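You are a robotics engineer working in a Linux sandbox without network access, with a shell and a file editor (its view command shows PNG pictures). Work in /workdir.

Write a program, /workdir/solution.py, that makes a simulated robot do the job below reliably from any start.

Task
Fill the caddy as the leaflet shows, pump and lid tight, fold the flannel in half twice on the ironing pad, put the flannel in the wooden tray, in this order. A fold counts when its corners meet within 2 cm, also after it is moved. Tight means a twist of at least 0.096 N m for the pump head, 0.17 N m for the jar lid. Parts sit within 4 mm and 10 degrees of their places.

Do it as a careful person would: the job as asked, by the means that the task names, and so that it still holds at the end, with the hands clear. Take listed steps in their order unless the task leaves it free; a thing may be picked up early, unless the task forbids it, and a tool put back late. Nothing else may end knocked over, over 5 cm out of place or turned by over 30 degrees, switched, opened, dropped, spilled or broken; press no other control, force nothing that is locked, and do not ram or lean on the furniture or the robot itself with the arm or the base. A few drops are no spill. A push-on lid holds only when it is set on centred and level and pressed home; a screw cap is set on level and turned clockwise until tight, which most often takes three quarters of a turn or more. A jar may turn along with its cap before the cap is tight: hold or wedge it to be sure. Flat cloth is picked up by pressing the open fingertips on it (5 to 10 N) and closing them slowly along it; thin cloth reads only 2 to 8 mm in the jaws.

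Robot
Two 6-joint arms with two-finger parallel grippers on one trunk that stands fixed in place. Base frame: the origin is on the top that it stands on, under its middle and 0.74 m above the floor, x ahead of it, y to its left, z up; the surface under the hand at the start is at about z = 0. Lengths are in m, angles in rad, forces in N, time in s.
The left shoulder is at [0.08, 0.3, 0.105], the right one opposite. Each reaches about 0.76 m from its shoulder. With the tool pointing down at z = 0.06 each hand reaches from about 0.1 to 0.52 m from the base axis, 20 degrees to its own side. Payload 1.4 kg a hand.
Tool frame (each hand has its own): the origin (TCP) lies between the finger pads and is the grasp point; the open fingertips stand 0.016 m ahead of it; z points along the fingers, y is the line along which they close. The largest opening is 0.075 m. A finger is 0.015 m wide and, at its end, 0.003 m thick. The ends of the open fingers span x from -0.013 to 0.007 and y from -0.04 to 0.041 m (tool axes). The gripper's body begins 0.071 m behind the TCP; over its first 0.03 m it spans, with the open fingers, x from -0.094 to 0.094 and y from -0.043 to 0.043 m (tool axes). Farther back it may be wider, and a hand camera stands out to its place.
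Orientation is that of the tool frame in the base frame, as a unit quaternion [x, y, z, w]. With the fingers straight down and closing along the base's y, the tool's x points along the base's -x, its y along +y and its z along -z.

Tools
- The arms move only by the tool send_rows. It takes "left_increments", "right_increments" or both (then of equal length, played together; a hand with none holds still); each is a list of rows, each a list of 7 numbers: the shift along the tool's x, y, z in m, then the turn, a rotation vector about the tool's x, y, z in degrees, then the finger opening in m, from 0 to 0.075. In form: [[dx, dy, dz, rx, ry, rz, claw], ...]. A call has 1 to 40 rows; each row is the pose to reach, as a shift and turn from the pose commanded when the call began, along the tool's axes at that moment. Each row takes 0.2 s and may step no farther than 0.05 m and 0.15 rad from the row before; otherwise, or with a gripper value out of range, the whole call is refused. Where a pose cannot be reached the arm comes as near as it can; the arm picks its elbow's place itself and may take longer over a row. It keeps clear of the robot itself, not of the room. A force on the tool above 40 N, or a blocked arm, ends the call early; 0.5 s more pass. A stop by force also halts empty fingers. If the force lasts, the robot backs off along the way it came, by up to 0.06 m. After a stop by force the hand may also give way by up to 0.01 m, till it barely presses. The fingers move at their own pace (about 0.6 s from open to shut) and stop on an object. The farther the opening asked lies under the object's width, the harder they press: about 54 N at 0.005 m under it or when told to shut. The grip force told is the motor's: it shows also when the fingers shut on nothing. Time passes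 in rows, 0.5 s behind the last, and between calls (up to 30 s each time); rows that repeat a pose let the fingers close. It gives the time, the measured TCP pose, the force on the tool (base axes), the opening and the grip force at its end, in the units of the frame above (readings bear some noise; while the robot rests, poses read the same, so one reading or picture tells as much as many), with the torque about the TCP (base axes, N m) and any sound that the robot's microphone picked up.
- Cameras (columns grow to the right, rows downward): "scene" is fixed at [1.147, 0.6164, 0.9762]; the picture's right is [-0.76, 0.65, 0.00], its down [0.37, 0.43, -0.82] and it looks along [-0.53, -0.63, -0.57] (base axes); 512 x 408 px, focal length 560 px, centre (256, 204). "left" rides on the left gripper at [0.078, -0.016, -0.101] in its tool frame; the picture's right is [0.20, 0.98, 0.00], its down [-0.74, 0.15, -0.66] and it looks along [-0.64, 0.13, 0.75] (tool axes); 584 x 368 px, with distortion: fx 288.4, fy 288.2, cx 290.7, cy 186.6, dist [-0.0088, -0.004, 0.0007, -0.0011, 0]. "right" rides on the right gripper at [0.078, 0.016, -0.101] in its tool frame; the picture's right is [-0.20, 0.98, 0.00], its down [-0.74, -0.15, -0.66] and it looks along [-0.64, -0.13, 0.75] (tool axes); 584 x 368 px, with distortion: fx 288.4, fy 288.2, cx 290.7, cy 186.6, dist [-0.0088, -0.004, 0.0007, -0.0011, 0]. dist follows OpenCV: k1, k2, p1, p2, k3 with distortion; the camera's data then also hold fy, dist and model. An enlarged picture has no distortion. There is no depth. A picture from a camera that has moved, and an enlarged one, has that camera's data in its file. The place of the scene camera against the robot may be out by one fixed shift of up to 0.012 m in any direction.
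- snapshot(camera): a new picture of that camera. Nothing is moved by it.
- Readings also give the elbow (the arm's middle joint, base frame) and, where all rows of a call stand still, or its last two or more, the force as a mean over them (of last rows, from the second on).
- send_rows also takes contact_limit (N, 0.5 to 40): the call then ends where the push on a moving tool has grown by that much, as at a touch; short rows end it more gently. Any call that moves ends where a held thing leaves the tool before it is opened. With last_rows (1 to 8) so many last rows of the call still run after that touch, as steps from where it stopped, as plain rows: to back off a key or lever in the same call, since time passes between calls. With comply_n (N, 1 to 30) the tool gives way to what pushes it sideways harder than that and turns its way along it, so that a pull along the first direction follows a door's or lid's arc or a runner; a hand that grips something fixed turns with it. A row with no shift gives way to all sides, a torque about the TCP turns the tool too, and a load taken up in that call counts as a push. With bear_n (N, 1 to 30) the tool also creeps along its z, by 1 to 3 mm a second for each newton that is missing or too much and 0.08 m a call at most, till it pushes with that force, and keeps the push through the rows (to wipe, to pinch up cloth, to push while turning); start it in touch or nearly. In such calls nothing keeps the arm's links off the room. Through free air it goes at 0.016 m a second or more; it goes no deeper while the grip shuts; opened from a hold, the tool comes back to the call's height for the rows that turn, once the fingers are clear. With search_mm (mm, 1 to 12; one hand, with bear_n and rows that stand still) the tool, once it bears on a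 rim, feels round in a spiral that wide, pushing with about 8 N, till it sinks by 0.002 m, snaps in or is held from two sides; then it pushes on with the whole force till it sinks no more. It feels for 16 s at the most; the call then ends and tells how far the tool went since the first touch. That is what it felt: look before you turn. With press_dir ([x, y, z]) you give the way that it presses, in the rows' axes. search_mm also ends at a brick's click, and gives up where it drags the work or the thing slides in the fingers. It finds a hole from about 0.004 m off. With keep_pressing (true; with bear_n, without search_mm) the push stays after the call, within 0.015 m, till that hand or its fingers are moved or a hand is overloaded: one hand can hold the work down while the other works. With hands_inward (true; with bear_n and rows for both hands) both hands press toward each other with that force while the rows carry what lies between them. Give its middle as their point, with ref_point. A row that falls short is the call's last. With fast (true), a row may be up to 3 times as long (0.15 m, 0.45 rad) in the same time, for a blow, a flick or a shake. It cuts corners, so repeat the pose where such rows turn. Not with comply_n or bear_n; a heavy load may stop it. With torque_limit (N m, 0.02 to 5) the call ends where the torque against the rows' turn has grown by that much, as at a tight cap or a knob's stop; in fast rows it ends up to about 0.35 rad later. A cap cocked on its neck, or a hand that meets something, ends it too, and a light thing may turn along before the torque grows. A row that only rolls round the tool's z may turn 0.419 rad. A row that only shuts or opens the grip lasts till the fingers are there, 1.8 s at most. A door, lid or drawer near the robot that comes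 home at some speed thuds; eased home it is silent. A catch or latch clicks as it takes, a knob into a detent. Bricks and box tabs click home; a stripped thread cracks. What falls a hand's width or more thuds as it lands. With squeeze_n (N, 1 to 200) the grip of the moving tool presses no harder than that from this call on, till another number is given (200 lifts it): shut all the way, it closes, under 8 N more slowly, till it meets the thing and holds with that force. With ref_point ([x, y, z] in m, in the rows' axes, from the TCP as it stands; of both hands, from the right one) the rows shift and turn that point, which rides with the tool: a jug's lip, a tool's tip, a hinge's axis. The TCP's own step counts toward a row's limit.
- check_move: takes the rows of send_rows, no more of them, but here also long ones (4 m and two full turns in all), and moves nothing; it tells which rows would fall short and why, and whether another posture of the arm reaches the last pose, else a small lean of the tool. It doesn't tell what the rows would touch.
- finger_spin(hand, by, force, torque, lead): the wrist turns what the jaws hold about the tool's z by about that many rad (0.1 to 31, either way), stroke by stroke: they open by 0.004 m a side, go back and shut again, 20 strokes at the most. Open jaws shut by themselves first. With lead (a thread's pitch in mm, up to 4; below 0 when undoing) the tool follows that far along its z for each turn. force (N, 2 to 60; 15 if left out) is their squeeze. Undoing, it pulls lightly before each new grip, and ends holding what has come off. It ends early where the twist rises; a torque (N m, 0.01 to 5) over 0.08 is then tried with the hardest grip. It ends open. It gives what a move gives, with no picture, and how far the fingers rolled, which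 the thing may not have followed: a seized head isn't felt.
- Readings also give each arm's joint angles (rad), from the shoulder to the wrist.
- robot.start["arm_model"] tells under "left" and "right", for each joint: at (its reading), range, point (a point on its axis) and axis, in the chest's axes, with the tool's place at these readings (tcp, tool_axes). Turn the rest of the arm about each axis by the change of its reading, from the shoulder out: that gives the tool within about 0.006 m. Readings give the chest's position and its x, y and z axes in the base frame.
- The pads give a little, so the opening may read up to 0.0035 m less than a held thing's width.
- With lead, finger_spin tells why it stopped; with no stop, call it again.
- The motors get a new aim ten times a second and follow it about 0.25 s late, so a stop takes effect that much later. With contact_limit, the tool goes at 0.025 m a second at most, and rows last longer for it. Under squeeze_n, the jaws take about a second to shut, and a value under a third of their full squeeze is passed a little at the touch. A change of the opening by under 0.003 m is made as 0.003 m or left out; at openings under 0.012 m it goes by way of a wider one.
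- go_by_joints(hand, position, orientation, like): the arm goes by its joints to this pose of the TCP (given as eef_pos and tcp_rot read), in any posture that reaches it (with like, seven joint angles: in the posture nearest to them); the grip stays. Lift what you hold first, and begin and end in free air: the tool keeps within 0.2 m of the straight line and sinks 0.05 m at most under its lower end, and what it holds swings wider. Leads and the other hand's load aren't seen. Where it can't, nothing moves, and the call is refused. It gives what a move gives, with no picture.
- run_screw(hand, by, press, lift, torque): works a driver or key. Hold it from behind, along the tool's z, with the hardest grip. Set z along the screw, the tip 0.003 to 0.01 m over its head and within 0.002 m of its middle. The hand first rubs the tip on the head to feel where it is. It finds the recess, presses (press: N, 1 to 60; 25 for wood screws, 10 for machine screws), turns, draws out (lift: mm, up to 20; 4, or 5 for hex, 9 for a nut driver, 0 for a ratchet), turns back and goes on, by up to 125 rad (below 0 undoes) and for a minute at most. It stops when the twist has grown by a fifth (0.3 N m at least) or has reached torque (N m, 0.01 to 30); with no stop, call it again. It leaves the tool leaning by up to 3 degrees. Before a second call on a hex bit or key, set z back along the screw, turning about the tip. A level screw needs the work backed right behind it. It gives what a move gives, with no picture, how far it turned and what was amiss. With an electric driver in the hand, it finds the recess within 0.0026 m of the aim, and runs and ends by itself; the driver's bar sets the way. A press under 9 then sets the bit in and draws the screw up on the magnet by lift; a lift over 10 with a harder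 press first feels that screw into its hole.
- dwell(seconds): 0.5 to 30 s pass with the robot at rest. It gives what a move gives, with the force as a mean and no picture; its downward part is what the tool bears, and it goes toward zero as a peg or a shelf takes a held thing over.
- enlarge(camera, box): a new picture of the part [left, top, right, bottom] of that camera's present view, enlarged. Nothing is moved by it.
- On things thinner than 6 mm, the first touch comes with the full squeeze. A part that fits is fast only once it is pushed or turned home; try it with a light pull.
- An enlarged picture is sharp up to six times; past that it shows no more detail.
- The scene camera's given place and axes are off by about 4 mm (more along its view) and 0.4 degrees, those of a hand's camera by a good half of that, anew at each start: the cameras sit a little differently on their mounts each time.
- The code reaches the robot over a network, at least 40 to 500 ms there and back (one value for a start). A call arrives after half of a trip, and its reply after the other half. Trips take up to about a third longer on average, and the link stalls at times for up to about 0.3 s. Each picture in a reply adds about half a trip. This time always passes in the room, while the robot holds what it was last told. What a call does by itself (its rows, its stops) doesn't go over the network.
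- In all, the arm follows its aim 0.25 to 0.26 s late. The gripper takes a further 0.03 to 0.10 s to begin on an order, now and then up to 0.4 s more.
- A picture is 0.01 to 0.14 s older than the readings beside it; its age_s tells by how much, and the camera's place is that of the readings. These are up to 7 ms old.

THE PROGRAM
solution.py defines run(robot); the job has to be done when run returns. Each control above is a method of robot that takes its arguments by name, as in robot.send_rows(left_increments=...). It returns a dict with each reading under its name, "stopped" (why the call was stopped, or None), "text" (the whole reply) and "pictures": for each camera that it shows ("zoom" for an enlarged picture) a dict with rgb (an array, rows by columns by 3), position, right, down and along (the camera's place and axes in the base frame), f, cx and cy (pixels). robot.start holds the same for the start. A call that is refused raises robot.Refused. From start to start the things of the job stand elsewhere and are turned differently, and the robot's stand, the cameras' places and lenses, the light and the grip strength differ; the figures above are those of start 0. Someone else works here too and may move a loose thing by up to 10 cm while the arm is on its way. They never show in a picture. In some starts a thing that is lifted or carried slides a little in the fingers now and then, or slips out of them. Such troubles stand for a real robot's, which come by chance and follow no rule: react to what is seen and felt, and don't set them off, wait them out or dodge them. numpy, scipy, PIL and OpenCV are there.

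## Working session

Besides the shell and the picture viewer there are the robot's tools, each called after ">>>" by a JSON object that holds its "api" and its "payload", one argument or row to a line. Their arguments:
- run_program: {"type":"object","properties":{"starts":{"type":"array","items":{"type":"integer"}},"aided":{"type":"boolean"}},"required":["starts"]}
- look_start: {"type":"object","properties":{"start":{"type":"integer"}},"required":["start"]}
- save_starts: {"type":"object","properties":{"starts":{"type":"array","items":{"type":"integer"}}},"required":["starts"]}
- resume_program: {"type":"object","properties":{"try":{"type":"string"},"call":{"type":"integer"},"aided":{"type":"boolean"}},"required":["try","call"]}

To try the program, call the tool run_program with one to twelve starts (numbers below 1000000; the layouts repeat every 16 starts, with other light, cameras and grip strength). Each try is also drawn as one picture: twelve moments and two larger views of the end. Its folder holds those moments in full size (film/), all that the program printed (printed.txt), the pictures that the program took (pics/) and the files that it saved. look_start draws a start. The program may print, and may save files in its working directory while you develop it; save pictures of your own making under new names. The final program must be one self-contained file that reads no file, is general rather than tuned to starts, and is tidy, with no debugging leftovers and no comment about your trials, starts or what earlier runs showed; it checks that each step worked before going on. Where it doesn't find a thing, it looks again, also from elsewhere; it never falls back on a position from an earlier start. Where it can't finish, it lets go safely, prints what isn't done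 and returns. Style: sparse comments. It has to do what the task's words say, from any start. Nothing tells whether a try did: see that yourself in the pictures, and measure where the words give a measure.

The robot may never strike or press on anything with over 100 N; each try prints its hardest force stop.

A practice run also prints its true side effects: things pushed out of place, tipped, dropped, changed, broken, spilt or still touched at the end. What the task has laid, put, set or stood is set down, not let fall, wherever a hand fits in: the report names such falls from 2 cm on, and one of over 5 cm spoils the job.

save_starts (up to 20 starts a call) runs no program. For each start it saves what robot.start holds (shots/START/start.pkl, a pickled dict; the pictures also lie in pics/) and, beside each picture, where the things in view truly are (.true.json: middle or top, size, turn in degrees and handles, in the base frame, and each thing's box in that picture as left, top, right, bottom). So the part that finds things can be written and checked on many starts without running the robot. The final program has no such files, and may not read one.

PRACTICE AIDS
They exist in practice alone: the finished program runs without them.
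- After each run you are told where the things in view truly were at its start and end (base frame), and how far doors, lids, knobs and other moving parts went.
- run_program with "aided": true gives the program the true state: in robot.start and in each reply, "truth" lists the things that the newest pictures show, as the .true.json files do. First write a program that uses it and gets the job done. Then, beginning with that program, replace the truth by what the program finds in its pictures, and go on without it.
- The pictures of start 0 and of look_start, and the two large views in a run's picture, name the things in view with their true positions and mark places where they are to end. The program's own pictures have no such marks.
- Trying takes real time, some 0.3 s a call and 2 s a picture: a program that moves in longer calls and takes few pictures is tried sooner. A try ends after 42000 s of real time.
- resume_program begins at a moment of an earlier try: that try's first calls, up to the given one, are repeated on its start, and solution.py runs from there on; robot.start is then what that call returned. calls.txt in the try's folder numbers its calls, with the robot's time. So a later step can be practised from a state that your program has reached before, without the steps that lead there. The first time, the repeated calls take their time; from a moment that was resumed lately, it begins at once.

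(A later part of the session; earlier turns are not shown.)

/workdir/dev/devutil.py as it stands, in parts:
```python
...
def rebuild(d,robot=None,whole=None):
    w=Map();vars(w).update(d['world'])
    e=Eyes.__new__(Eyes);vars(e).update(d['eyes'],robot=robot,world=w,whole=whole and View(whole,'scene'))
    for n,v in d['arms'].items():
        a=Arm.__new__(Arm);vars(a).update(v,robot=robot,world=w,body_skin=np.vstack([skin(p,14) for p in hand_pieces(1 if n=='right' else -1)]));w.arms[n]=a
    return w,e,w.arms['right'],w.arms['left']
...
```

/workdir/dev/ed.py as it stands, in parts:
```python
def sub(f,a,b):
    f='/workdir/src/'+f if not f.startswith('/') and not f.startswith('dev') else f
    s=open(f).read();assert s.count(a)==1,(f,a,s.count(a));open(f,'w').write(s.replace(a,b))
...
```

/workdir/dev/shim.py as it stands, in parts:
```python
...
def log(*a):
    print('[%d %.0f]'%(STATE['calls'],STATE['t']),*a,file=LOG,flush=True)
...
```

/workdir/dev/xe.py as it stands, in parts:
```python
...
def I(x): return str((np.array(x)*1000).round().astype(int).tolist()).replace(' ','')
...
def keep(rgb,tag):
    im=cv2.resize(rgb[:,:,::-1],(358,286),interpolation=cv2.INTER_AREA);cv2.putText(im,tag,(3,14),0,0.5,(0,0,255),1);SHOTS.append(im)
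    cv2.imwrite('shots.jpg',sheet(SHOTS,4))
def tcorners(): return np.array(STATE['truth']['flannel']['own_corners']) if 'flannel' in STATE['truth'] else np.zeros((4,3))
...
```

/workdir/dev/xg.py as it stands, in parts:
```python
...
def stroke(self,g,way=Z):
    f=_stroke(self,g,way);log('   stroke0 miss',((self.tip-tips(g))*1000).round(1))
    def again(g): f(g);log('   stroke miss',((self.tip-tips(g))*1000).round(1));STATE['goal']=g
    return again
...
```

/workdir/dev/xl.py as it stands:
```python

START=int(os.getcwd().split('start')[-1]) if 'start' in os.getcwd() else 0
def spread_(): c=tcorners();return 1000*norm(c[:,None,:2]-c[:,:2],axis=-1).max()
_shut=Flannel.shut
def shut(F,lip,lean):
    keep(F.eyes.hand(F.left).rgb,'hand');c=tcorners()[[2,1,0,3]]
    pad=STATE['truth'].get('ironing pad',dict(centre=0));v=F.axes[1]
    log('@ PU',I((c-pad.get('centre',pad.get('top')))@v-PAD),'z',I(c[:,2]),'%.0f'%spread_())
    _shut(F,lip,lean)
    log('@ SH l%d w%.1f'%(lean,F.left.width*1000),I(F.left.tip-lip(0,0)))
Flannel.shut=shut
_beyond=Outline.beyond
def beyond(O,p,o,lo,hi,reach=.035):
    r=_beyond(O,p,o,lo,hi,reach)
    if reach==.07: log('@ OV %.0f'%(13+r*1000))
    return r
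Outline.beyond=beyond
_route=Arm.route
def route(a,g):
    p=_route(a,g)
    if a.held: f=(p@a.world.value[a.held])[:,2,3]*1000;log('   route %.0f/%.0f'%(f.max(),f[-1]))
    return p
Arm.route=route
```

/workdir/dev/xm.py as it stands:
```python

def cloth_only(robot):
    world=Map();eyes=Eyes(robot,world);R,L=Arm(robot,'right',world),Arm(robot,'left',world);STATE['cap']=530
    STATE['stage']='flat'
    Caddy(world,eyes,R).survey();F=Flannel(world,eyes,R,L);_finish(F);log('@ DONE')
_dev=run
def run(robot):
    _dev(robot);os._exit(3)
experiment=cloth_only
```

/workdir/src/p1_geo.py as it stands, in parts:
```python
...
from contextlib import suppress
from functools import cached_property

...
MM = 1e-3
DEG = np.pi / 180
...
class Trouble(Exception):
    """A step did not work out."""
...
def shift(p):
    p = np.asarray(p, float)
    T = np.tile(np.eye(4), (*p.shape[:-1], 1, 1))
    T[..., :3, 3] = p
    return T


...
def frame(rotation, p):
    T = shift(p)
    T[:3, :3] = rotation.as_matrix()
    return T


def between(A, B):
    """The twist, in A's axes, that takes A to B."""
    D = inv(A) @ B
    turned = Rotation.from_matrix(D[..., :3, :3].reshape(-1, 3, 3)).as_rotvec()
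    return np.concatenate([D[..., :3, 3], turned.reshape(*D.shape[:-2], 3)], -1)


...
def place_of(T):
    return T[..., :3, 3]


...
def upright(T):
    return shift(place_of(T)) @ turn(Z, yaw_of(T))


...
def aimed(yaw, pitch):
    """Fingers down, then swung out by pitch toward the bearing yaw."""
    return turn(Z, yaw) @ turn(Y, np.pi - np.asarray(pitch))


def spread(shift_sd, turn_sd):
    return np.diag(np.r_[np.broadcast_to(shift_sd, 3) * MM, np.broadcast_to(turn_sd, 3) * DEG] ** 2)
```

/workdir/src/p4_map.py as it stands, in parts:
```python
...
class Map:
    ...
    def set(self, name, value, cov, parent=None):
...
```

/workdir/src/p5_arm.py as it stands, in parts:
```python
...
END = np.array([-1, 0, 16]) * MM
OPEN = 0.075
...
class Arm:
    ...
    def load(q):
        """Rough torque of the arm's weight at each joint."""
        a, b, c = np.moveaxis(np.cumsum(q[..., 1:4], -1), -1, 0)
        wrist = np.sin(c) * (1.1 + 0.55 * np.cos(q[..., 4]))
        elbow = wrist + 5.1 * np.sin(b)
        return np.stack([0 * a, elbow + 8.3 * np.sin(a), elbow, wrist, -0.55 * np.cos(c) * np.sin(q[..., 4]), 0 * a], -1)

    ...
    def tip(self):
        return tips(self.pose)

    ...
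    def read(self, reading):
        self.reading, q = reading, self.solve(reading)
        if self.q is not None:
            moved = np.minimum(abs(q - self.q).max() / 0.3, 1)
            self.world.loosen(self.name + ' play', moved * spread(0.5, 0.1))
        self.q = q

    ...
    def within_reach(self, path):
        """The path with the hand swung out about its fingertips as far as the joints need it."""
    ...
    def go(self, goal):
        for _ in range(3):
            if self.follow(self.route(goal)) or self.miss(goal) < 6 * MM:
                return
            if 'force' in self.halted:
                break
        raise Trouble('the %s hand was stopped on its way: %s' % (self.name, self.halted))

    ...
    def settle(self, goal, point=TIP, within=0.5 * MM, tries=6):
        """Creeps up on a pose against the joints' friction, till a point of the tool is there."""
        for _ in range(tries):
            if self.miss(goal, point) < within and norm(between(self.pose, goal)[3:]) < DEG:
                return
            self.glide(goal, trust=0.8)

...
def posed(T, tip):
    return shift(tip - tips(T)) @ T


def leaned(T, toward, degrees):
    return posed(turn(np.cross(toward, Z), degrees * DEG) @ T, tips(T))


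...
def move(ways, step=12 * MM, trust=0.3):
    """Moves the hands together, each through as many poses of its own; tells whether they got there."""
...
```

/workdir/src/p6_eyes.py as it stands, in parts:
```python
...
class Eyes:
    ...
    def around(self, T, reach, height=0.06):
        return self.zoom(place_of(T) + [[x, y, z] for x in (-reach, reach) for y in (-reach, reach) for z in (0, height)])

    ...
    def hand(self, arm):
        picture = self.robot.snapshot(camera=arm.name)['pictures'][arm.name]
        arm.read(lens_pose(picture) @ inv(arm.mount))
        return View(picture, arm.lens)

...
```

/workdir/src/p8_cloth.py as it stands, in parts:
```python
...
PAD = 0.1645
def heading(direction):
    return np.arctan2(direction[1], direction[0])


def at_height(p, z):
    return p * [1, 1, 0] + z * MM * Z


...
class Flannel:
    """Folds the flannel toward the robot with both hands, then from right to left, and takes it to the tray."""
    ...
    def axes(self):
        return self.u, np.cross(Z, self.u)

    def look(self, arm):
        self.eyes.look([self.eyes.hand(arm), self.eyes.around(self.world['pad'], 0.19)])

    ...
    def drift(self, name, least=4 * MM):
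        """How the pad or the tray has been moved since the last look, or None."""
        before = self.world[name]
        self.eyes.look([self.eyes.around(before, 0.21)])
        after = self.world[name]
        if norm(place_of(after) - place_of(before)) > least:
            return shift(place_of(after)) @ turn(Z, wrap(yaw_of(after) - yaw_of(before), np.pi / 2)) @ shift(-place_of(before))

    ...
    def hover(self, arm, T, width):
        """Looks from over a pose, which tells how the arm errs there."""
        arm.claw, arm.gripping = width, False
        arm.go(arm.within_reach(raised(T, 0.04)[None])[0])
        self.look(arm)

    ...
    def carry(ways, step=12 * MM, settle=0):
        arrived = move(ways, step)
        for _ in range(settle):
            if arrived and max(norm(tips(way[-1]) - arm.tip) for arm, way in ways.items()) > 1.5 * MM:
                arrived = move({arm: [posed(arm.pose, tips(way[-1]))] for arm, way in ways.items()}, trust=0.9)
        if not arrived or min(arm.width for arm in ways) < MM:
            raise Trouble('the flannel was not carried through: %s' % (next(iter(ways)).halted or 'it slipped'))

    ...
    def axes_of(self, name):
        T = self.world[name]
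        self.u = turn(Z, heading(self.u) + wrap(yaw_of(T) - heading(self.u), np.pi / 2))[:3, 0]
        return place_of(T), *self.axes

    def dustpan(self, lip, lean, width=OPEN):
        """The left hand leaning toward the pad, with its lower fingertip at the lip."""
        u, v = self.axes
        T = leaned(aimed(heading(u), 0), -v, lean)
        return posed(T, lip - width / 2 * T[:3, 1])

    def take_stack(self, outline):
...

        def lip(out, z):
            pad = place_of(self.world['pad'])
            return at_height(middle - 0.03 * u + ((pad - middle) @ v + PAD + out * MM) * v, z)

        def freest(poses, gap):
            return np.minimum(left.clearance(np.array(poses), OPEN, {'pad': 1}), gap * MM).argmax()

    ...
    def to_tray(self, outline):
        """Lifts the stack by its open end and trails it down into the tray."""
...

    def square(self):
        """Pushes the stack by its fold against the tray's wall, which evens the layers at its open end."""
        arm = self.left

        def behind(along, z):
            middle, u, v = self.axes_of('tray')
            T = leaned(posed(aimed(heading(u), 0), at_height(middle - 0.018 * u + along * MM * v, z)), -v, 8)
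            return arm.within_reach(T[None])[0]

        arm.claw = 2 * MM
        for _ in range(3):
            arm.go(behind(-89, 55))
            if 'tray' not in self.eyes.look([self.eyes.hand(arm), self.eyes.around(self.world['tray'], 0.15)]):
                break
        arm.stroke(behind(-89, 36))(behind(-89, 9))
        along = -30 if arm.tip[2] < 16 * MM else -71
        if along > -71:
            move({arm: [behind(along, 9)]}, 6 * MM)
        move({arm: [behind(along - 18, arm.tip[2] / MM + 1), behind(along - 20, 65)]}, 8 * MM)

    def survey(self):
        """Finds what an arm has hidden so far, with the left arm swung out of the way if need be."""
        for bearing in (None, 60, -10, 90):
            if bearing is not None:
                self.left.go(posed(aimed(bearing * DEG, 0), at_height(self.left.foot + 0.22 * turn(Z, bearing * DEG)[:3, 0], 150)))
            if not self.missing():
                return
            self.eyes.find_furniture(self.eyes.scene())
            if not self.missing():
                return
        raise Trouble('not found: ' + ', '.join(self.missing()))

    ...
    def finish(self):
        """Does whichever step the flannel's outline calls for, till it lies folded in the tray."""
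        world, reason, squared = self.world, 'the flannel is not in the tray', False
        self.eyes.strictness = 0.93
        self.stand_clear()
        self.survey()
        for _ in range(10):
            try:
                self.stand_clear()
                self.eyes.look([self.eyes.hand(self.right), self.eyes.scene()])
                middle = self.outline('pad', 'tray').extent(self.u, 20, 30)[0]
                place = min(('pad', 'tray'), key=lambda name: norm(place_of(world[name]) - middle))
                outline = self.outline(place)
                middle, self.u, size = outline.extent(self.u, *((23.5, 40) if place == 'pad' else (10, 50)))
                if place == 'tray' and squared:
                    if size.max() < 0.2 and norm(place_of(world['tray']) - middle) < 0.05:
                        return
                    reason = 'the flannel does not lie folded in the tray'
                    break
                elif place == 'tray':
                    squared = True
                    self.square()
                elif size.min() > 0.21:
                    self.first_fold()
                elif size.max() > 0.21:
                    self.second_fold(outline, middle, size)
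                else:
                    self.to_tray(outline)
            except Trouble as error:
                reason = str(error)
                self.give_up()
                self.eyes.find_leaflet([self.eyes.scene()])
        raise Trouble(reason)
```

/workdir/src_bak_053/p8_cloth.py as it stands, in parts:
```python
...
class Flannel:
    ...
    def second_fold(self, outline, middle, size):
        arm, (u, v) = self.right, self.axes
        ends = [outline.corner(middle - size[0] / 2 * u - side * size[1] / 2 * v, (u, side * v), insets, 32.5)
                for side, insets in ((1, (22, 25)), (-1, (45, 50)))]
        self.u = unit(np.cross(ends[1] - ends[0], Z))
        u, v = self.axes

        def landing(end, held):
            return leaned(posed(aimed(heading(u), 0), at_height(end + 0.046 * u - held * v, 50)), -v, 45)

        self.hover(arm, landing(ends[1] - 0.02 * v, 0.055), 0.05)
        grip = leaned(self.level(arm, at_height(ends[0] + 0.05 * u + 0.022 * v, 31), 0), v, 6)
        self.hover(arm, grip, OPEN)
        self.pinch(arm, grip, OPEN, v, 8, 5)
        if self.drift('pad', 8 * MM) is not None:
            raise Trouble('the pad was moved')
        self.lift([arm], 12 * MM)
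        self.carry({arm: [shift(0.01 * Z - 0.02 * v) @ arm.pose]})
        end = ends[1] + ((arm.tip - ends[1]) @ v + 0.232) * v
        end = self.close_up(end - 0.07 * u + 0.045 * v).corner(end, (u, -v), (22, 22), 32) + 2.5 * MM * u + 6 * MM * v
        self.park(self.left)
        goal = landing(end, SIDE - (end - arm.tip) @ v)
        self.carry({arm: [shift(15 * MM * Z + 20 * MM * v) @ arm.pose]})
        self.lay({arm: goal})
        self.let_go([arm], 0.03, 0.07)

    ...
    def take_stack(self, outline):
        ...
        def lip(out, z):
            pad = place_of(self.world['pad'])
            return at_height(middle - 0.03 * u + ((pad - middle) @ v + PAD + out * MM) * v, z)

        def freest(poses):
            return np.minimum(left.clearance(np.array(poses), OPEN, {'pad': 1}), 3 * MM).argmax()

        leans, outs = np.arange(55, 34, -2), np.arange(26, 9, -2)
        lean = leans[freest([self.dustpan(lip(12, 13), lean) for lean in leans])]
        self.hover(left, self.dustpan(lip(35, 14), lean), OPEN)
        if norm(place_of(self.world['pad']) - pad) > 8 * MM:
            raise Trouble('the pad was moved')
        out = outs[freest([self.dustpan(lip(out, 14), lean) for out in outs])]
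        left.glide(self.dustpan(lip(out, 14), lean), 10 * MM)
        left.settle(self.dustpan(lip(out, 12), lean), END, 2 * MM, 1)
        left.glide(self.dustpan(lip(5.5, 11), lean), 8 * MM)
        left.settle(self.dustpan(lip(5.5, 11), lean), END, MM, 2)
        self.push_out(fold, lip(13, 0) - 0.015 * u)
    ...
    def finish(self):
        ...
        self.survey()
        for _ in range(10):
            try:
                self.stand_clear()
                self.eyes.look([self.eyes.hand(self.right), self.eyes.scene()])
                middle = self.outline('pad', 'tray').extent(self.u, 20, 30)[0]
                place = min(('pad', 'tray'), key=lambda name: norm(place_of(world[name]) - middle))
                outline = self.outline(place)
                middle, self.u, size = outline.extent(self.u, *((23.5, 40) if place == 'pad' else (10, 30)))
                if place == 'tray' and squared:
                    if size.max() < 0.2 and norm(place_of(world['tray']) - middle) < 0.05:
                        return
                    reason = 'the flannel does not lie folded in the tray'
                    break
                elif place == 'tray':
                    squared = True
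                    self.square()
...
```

View /tmp/a.jpg

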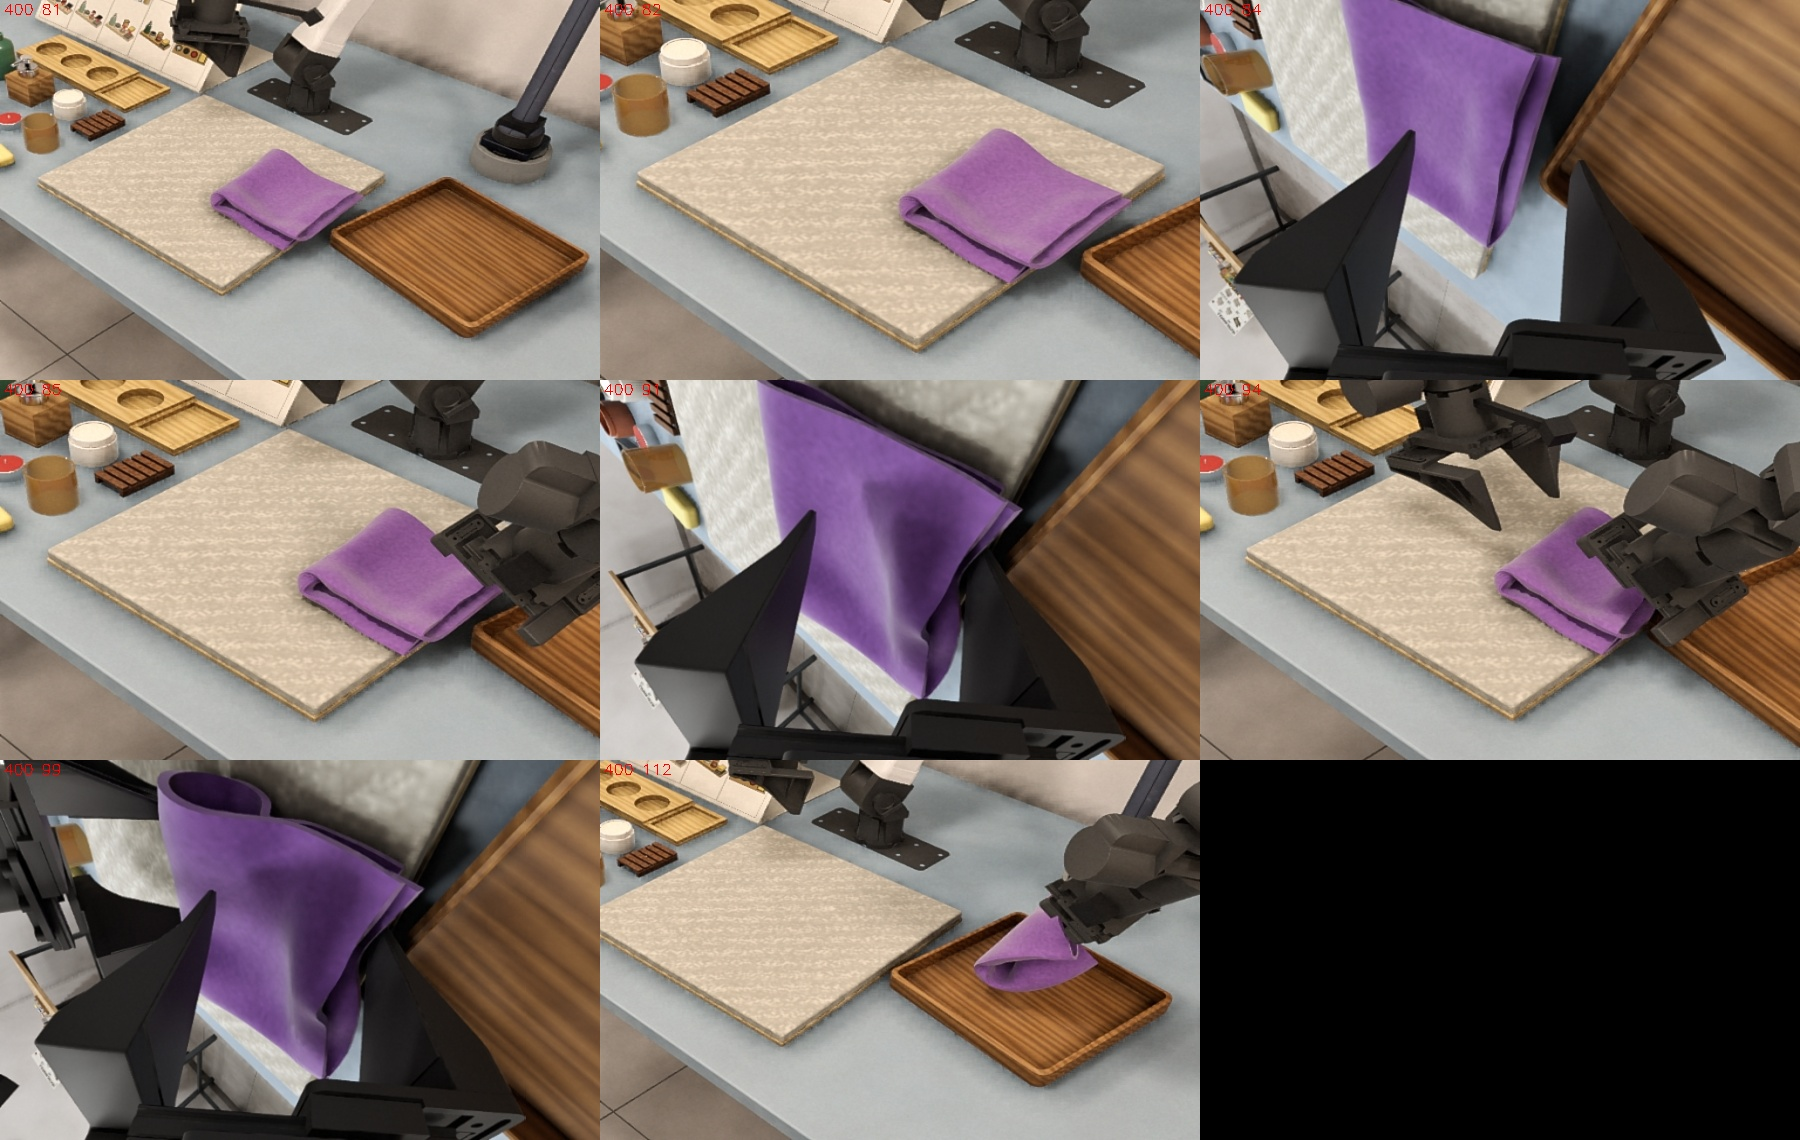

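```bash
cd /workdir; cp src_bak_053/p8_cloth.py src/p8_cloth.py; python - <<'E'
exec(open('/workdir/dev/ed.py').read())
f='p8_cloth.py'
sub(f,"+ 2.5 * MM * u + 6 * MM * v","+ 2.5 * MM * u + 7 * MM * v")
sub(f,"else (10, 30)))","else (10, 50)))")
sub(f,'''    def dustpan(self, lip''','''    def beside_pad(self, middle, out, z):
        """A point by the near half of the stack, this far out from the pad's left edge."""
        pad, u, v = self.axes_of('pad')
        return at_height(middle - 0.03 * u + ((pad - middle) @ v + PAD + out * MM) * v, z)

    def blade(self, p):
        """The left hand with its shut fingertips at p and their right face upright."""
        u, v = self.axes
        return self.left.within_reach(leaned(posed(aimed(heading(u), 0), p), -v, 8)[None])[0]

    def in_tray(self, ahead, along, z):
        middle, u, v = self.axes_of('tray')
        return self.blade(at_height(middle + (ahead * u + along * v) * MM, z))

    def make_room(self, spot):
        """Eases the tray away by its far wall if it leaves the fingers too little room beside the pad."""
        arm, world, u = self.left, self.world, self.u
        gap = abs(carry(inv(world['tray']), spot + np.outer((-0.03, 0, 0.03), u))[:, :2]).max(1).min() / MM - 107
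        if gap > 42:
            return
        push, arm.claw = min(50 - gap, 22), 2 * MM
        arm.go(self.in_tray(0, 80, 55))
        if 'tray' not in self.eyes.look([self.eyes.hand(arm), self.eyes.around(world['tray'], 0.15)]):
            arm.stroke(self.in_tray(0, 80, 42))(self.in_tray(0, 80, 15))
            move({arm: [self.in_tray(0, 97 + push, 15)]}, 5 * MM)
            move({arm: [self.in_tray(0, 85 + push, 17), self.in_tray(0, 85 + push, 65)]}, 8 * MM)
            world.set('tray', shift(push * MM * self.axes[1]) @ world['tray'], spread((4, 4, 0.03), (0.02, 0.02, 3)))
            self.drift('tray')
        self.u = u

    def even_out(self, middle):
        """Pats the stack's open end back till it juts out over the pad by no more than a fingertip."""
        arm = self.left
        self.make_room(self.beside_pad(middle, 0, 0))
        pad, u, _ = self.axes_of('pad')

        def fence(out, z):
            return self.blade(self.beside_pad(middle, out, z) - 0.018 * u)

        self.hover(arm, fence(44, 25), 2 * MM)
        if norm(place_of(self.world['pad']) - pad) > 8 * MM:
            raise Trouble('the pad was moved')
        move({arm: [fence(42, 40), fence(31, 32), fence(28, 17), fence(14, 16)]}, 6 * MM)
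        arm.settle(fence(14, 16), END, MM, 1)
        move({arm: [fence(28, 18), fence(31, 34), fence(44, 65)]}, 8 * MM)

    def dustpan(self, lip''')
between(f,"        def lip(out, z):","        def freest(poses):",'''        def lip(out, z):
            return self.beside_pad(middle, out, z)

''')
sub(f,"self.dustpan(lip(12, 13), lean) for","self.dustpan(lip(16, 13), lean) for")
sub(f,"self.dustpan(lip(35, 14), lean), OPEN","self.dustpan(lip(40, 14), lean), OPEN")
between(f,"    def square(self):","    def survey(self):",'''    def square(self):
        """Pushes the stack by its fold against the tray's wall and strokes it that way, which evens the layers."""
        arm, behind = self.left, partial(self.in_tray, -18)
        arm.claw = 2 * MM
        for _ in range(3):
            arm.go(behind(-89, 55))
            if 'tray' not in self.eyes.look([self.eyes.hand(arm), self.eyes.around(self.world['tray'], 0.15)]):
                break
        arm.stroke(behind(-89, 36))(behind(-89, 9))
        along = -30 if arm.tip[2] < 16 * MM else -71
        if along > -71:
            move({arm: [behind(along, 9)]}, 6 * MM)
        move({arm: [behind(along - 18, arm.tip[2] / MM + 1), behind(along - 20, 65)]}, 8 * MM)
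        for _ in range(2):
            self.smooth(35, 21)

    def smooth(self, along, z):
        arm, over = self.left, partial(self.in_tray, -30)
        arm.go(over(along, 60))
        arm.stroke(over(along, z + 29))(over(along, z))
        move({arm: [over(along + 13, z)]}, 4 * MM)
        move({arm: [over(along + 13, 60)]}, 10 * MM)

''')
sub(f,"world, reason, squared = self.world, 'the flannel is not in the tray', False","world, reason, evened, squared = self.world, 'the flannel is not in the tray', False, False")
sub(f,'''                else:
                    self.to_tray(outline)''','''                elif not evened:
                    self.even_out(middle)
                    evened = True
                else:
                    self.to_tray(outline)''')
sub(f,"for _ in range(10):","for _ in range(11):")
E
grep -n "^from\|^import" src/p1_geo.py; sed -i 's/^from functools import cached_property$/from functools import cached_property, partial/' src/p1_geo.py; grep -n "^from functools" src/p1_geo.py
cat > dev/xn.py <<'E'

def tray_corners(F):
    t=STATE['truth']['wooden tray'];m=np.array(t.get('centre',t.get('top')));B=np.array(F.axes)
    return (tcorners()[[2,1,0,3]]-m)@B.T
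def peek(F,tag):
    keep(F.eyes.around(F.world['tray'],.13).rgb,tag);log('@ PK'+tag,I(tray_corners(F)),'z%.0f'%(tcorners()[3,2]*1000),'**%.0f**'%spread_())
_sm=Flannel.smooth
def smooth(F,*a):
    n=STATE['n']=STATE.get('n',0)+1
    if n==1: peek(F,'0')
    _sm(F,*a);peek(F,str(n))
    if n==2:
        _sm(F,45,27);peek(F,'L');log('@ DONE');os._exit(3)
Flannel.smooth=smooth
_mr=Flannel.make_room
def make_room(F,spot):
    a=place_of(F.world['tray']);_mr(F,spot);t=STATE['truth']['wooden tray']
    log('@ ROOM',I(place_of(F.world['tray'])-a),'err',I((place_of(F.world['tray'])-t.get('centre',t.get('top')))[:2]))
Flannel.make_room=make_room
_eo=Flannel.even_out
def even_out(F,m):
    pad=STATE['truth']['ironing pad'];F.axes_of('pad')
    ov=lambda:I((tcorners()[[2,1,0,3]]-pad.get('centre',pad.get('top')))@F.axes[1]-PAD)
    log('@ OUT',ov());_eo(F,m);keep(F.eyes.around(F.world['pad'],.17,.1).rgb,'even');log('@ EVN',ov(),'**%.0f**'%spread_())
Flannel.even_out=even_out
E
dev/mk.sh dev/devutil.py dev/shim.py dev/xe.py dev/xg.py dev/xl.py dev/xm.py dev/xn.py
cat > /tmp/w2.py <<'E'
exec(open('/workdir/dev/lib.py').read())
import types
for st,k in (('400',82),('411',None),('308',None)):
    f='runs/057_start'+st
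    k=[int(l.split()[0][1:]) for l in open(f+'/log.txt') if '> to_tray' in l][0]
    d=pickle.load(open(f+'/ckpt%d.pkl'%k,'rb'));w,e,R,L=rebuild(d,None,d['whole'])
    class Rob:
        Refused=KeyError
        def send_rows(s,**kw):
            rows=np.array(kw['left_increments']);r=rows[-1];T=L.command@frame(Rotation.from_rotvec(r[3:6]*DEG),r[:3])
            out=dict(L.reply);out.update(left_eef_pos=T[:3,3].tolist(),left_tcp_rot=Rotation.from_matrix(T[:3,:3]).as_quat().tolist(),stopped=None,text='',left_gripper_width=r[6])
            print('   rows',len(rows),(T[:3,3]*1000).round());return out
    L.robot=Rob();e.look=lambda *a:[];e.hand=lambda a:None;e.around=lambda *a:None
    F=Flannel(w,e,R,L);m=np.array(d['S']['truth']['flannel']['centre'])*[1,1,0];a=place_of(w['tray'])
    print(st,'tray',a,'pad',place_of(w['pad']));F.even_out(m);print(place_of(w['tray'])-a)
    if st=='308': F.square()
E
python /tmp/w2.py
```

```text
6:from collections import namedtuple
7:from contextlib import suppress
8:from functools import cached_property
10:import cv2
11:import numpy as np
12:from numpy.linalg import inv, norm
13:from scipy.sparse.csgraph import dijkstra
14:from scipy.spatial import ConvexHull
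15:from scipy.spatial.transform import Rotation
8:from functools import cached_property, partial
400 tray [0.232  0.0627 0.    ] pad [ 0.3271 -0.249   0.    ]
   rows 8 [242. 140.  73.]
   rows 6 [242. 140.  60.]
   rows 6 [243. 140.  33.]
   rows 8 [249. 179.  33.]
   rows 8 [247. 168.  83.]
   rows 9 [261. -44.  86.]
   rows 12 [261. -75.  37.]
   rows 9 [261. -44.  86.]
[0.0033 0.0218 0.    ]
411 tray [ 0.267   0.0889 -0.    ] pad [ 0.3347 -0.2375  0.    ]
   rows 7 [284. 171.  71.]
   rows 6 [284. 171.  58.]
   rows 6 [283. 171.  31.]
   rows 6 [288. 197.  31.]
   rows 8 [286. 186.  81.]
   rows 9 [289. -26.  81.]
   rows 12 [288. -56.  33.]
   rows 9 [289. -26.  81.]
[0.0019 0.0101 0.    ]
308 tray [0.3669 0.0744 0.    ] pad [ 0.3167 -0.2484  0.    ]
   rows 13 [260. -39.  83.]
   rows 12 [258. -69.  34.]
   rows 9 [260. -39.  83.]
[0. 0. 0.]
   rows 5 [325.  -9.  72.]
   rows 6 [325.  -9.  53.]
   rows 6 [325.  -9.  26.]
   rows 10 [337.  49.  26.]
   rows 10 [333.  30.  82.]
   rows 5 [339. 116.  76.]
   rows 6 [339. 116.  66.]
   rows 6 [339. 115.  37.]
   rows 4 [341. 128.  37.]
   rows 4 [342. 128.  76.]
   rows 2 [339. 116.  76.]
   rows 6 [339. 116.  66.]
   rows 6 [339. 115.  37.]
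   rows 4 [341. 128.  37.]
   rows 4 [342. 128.  76.]
```

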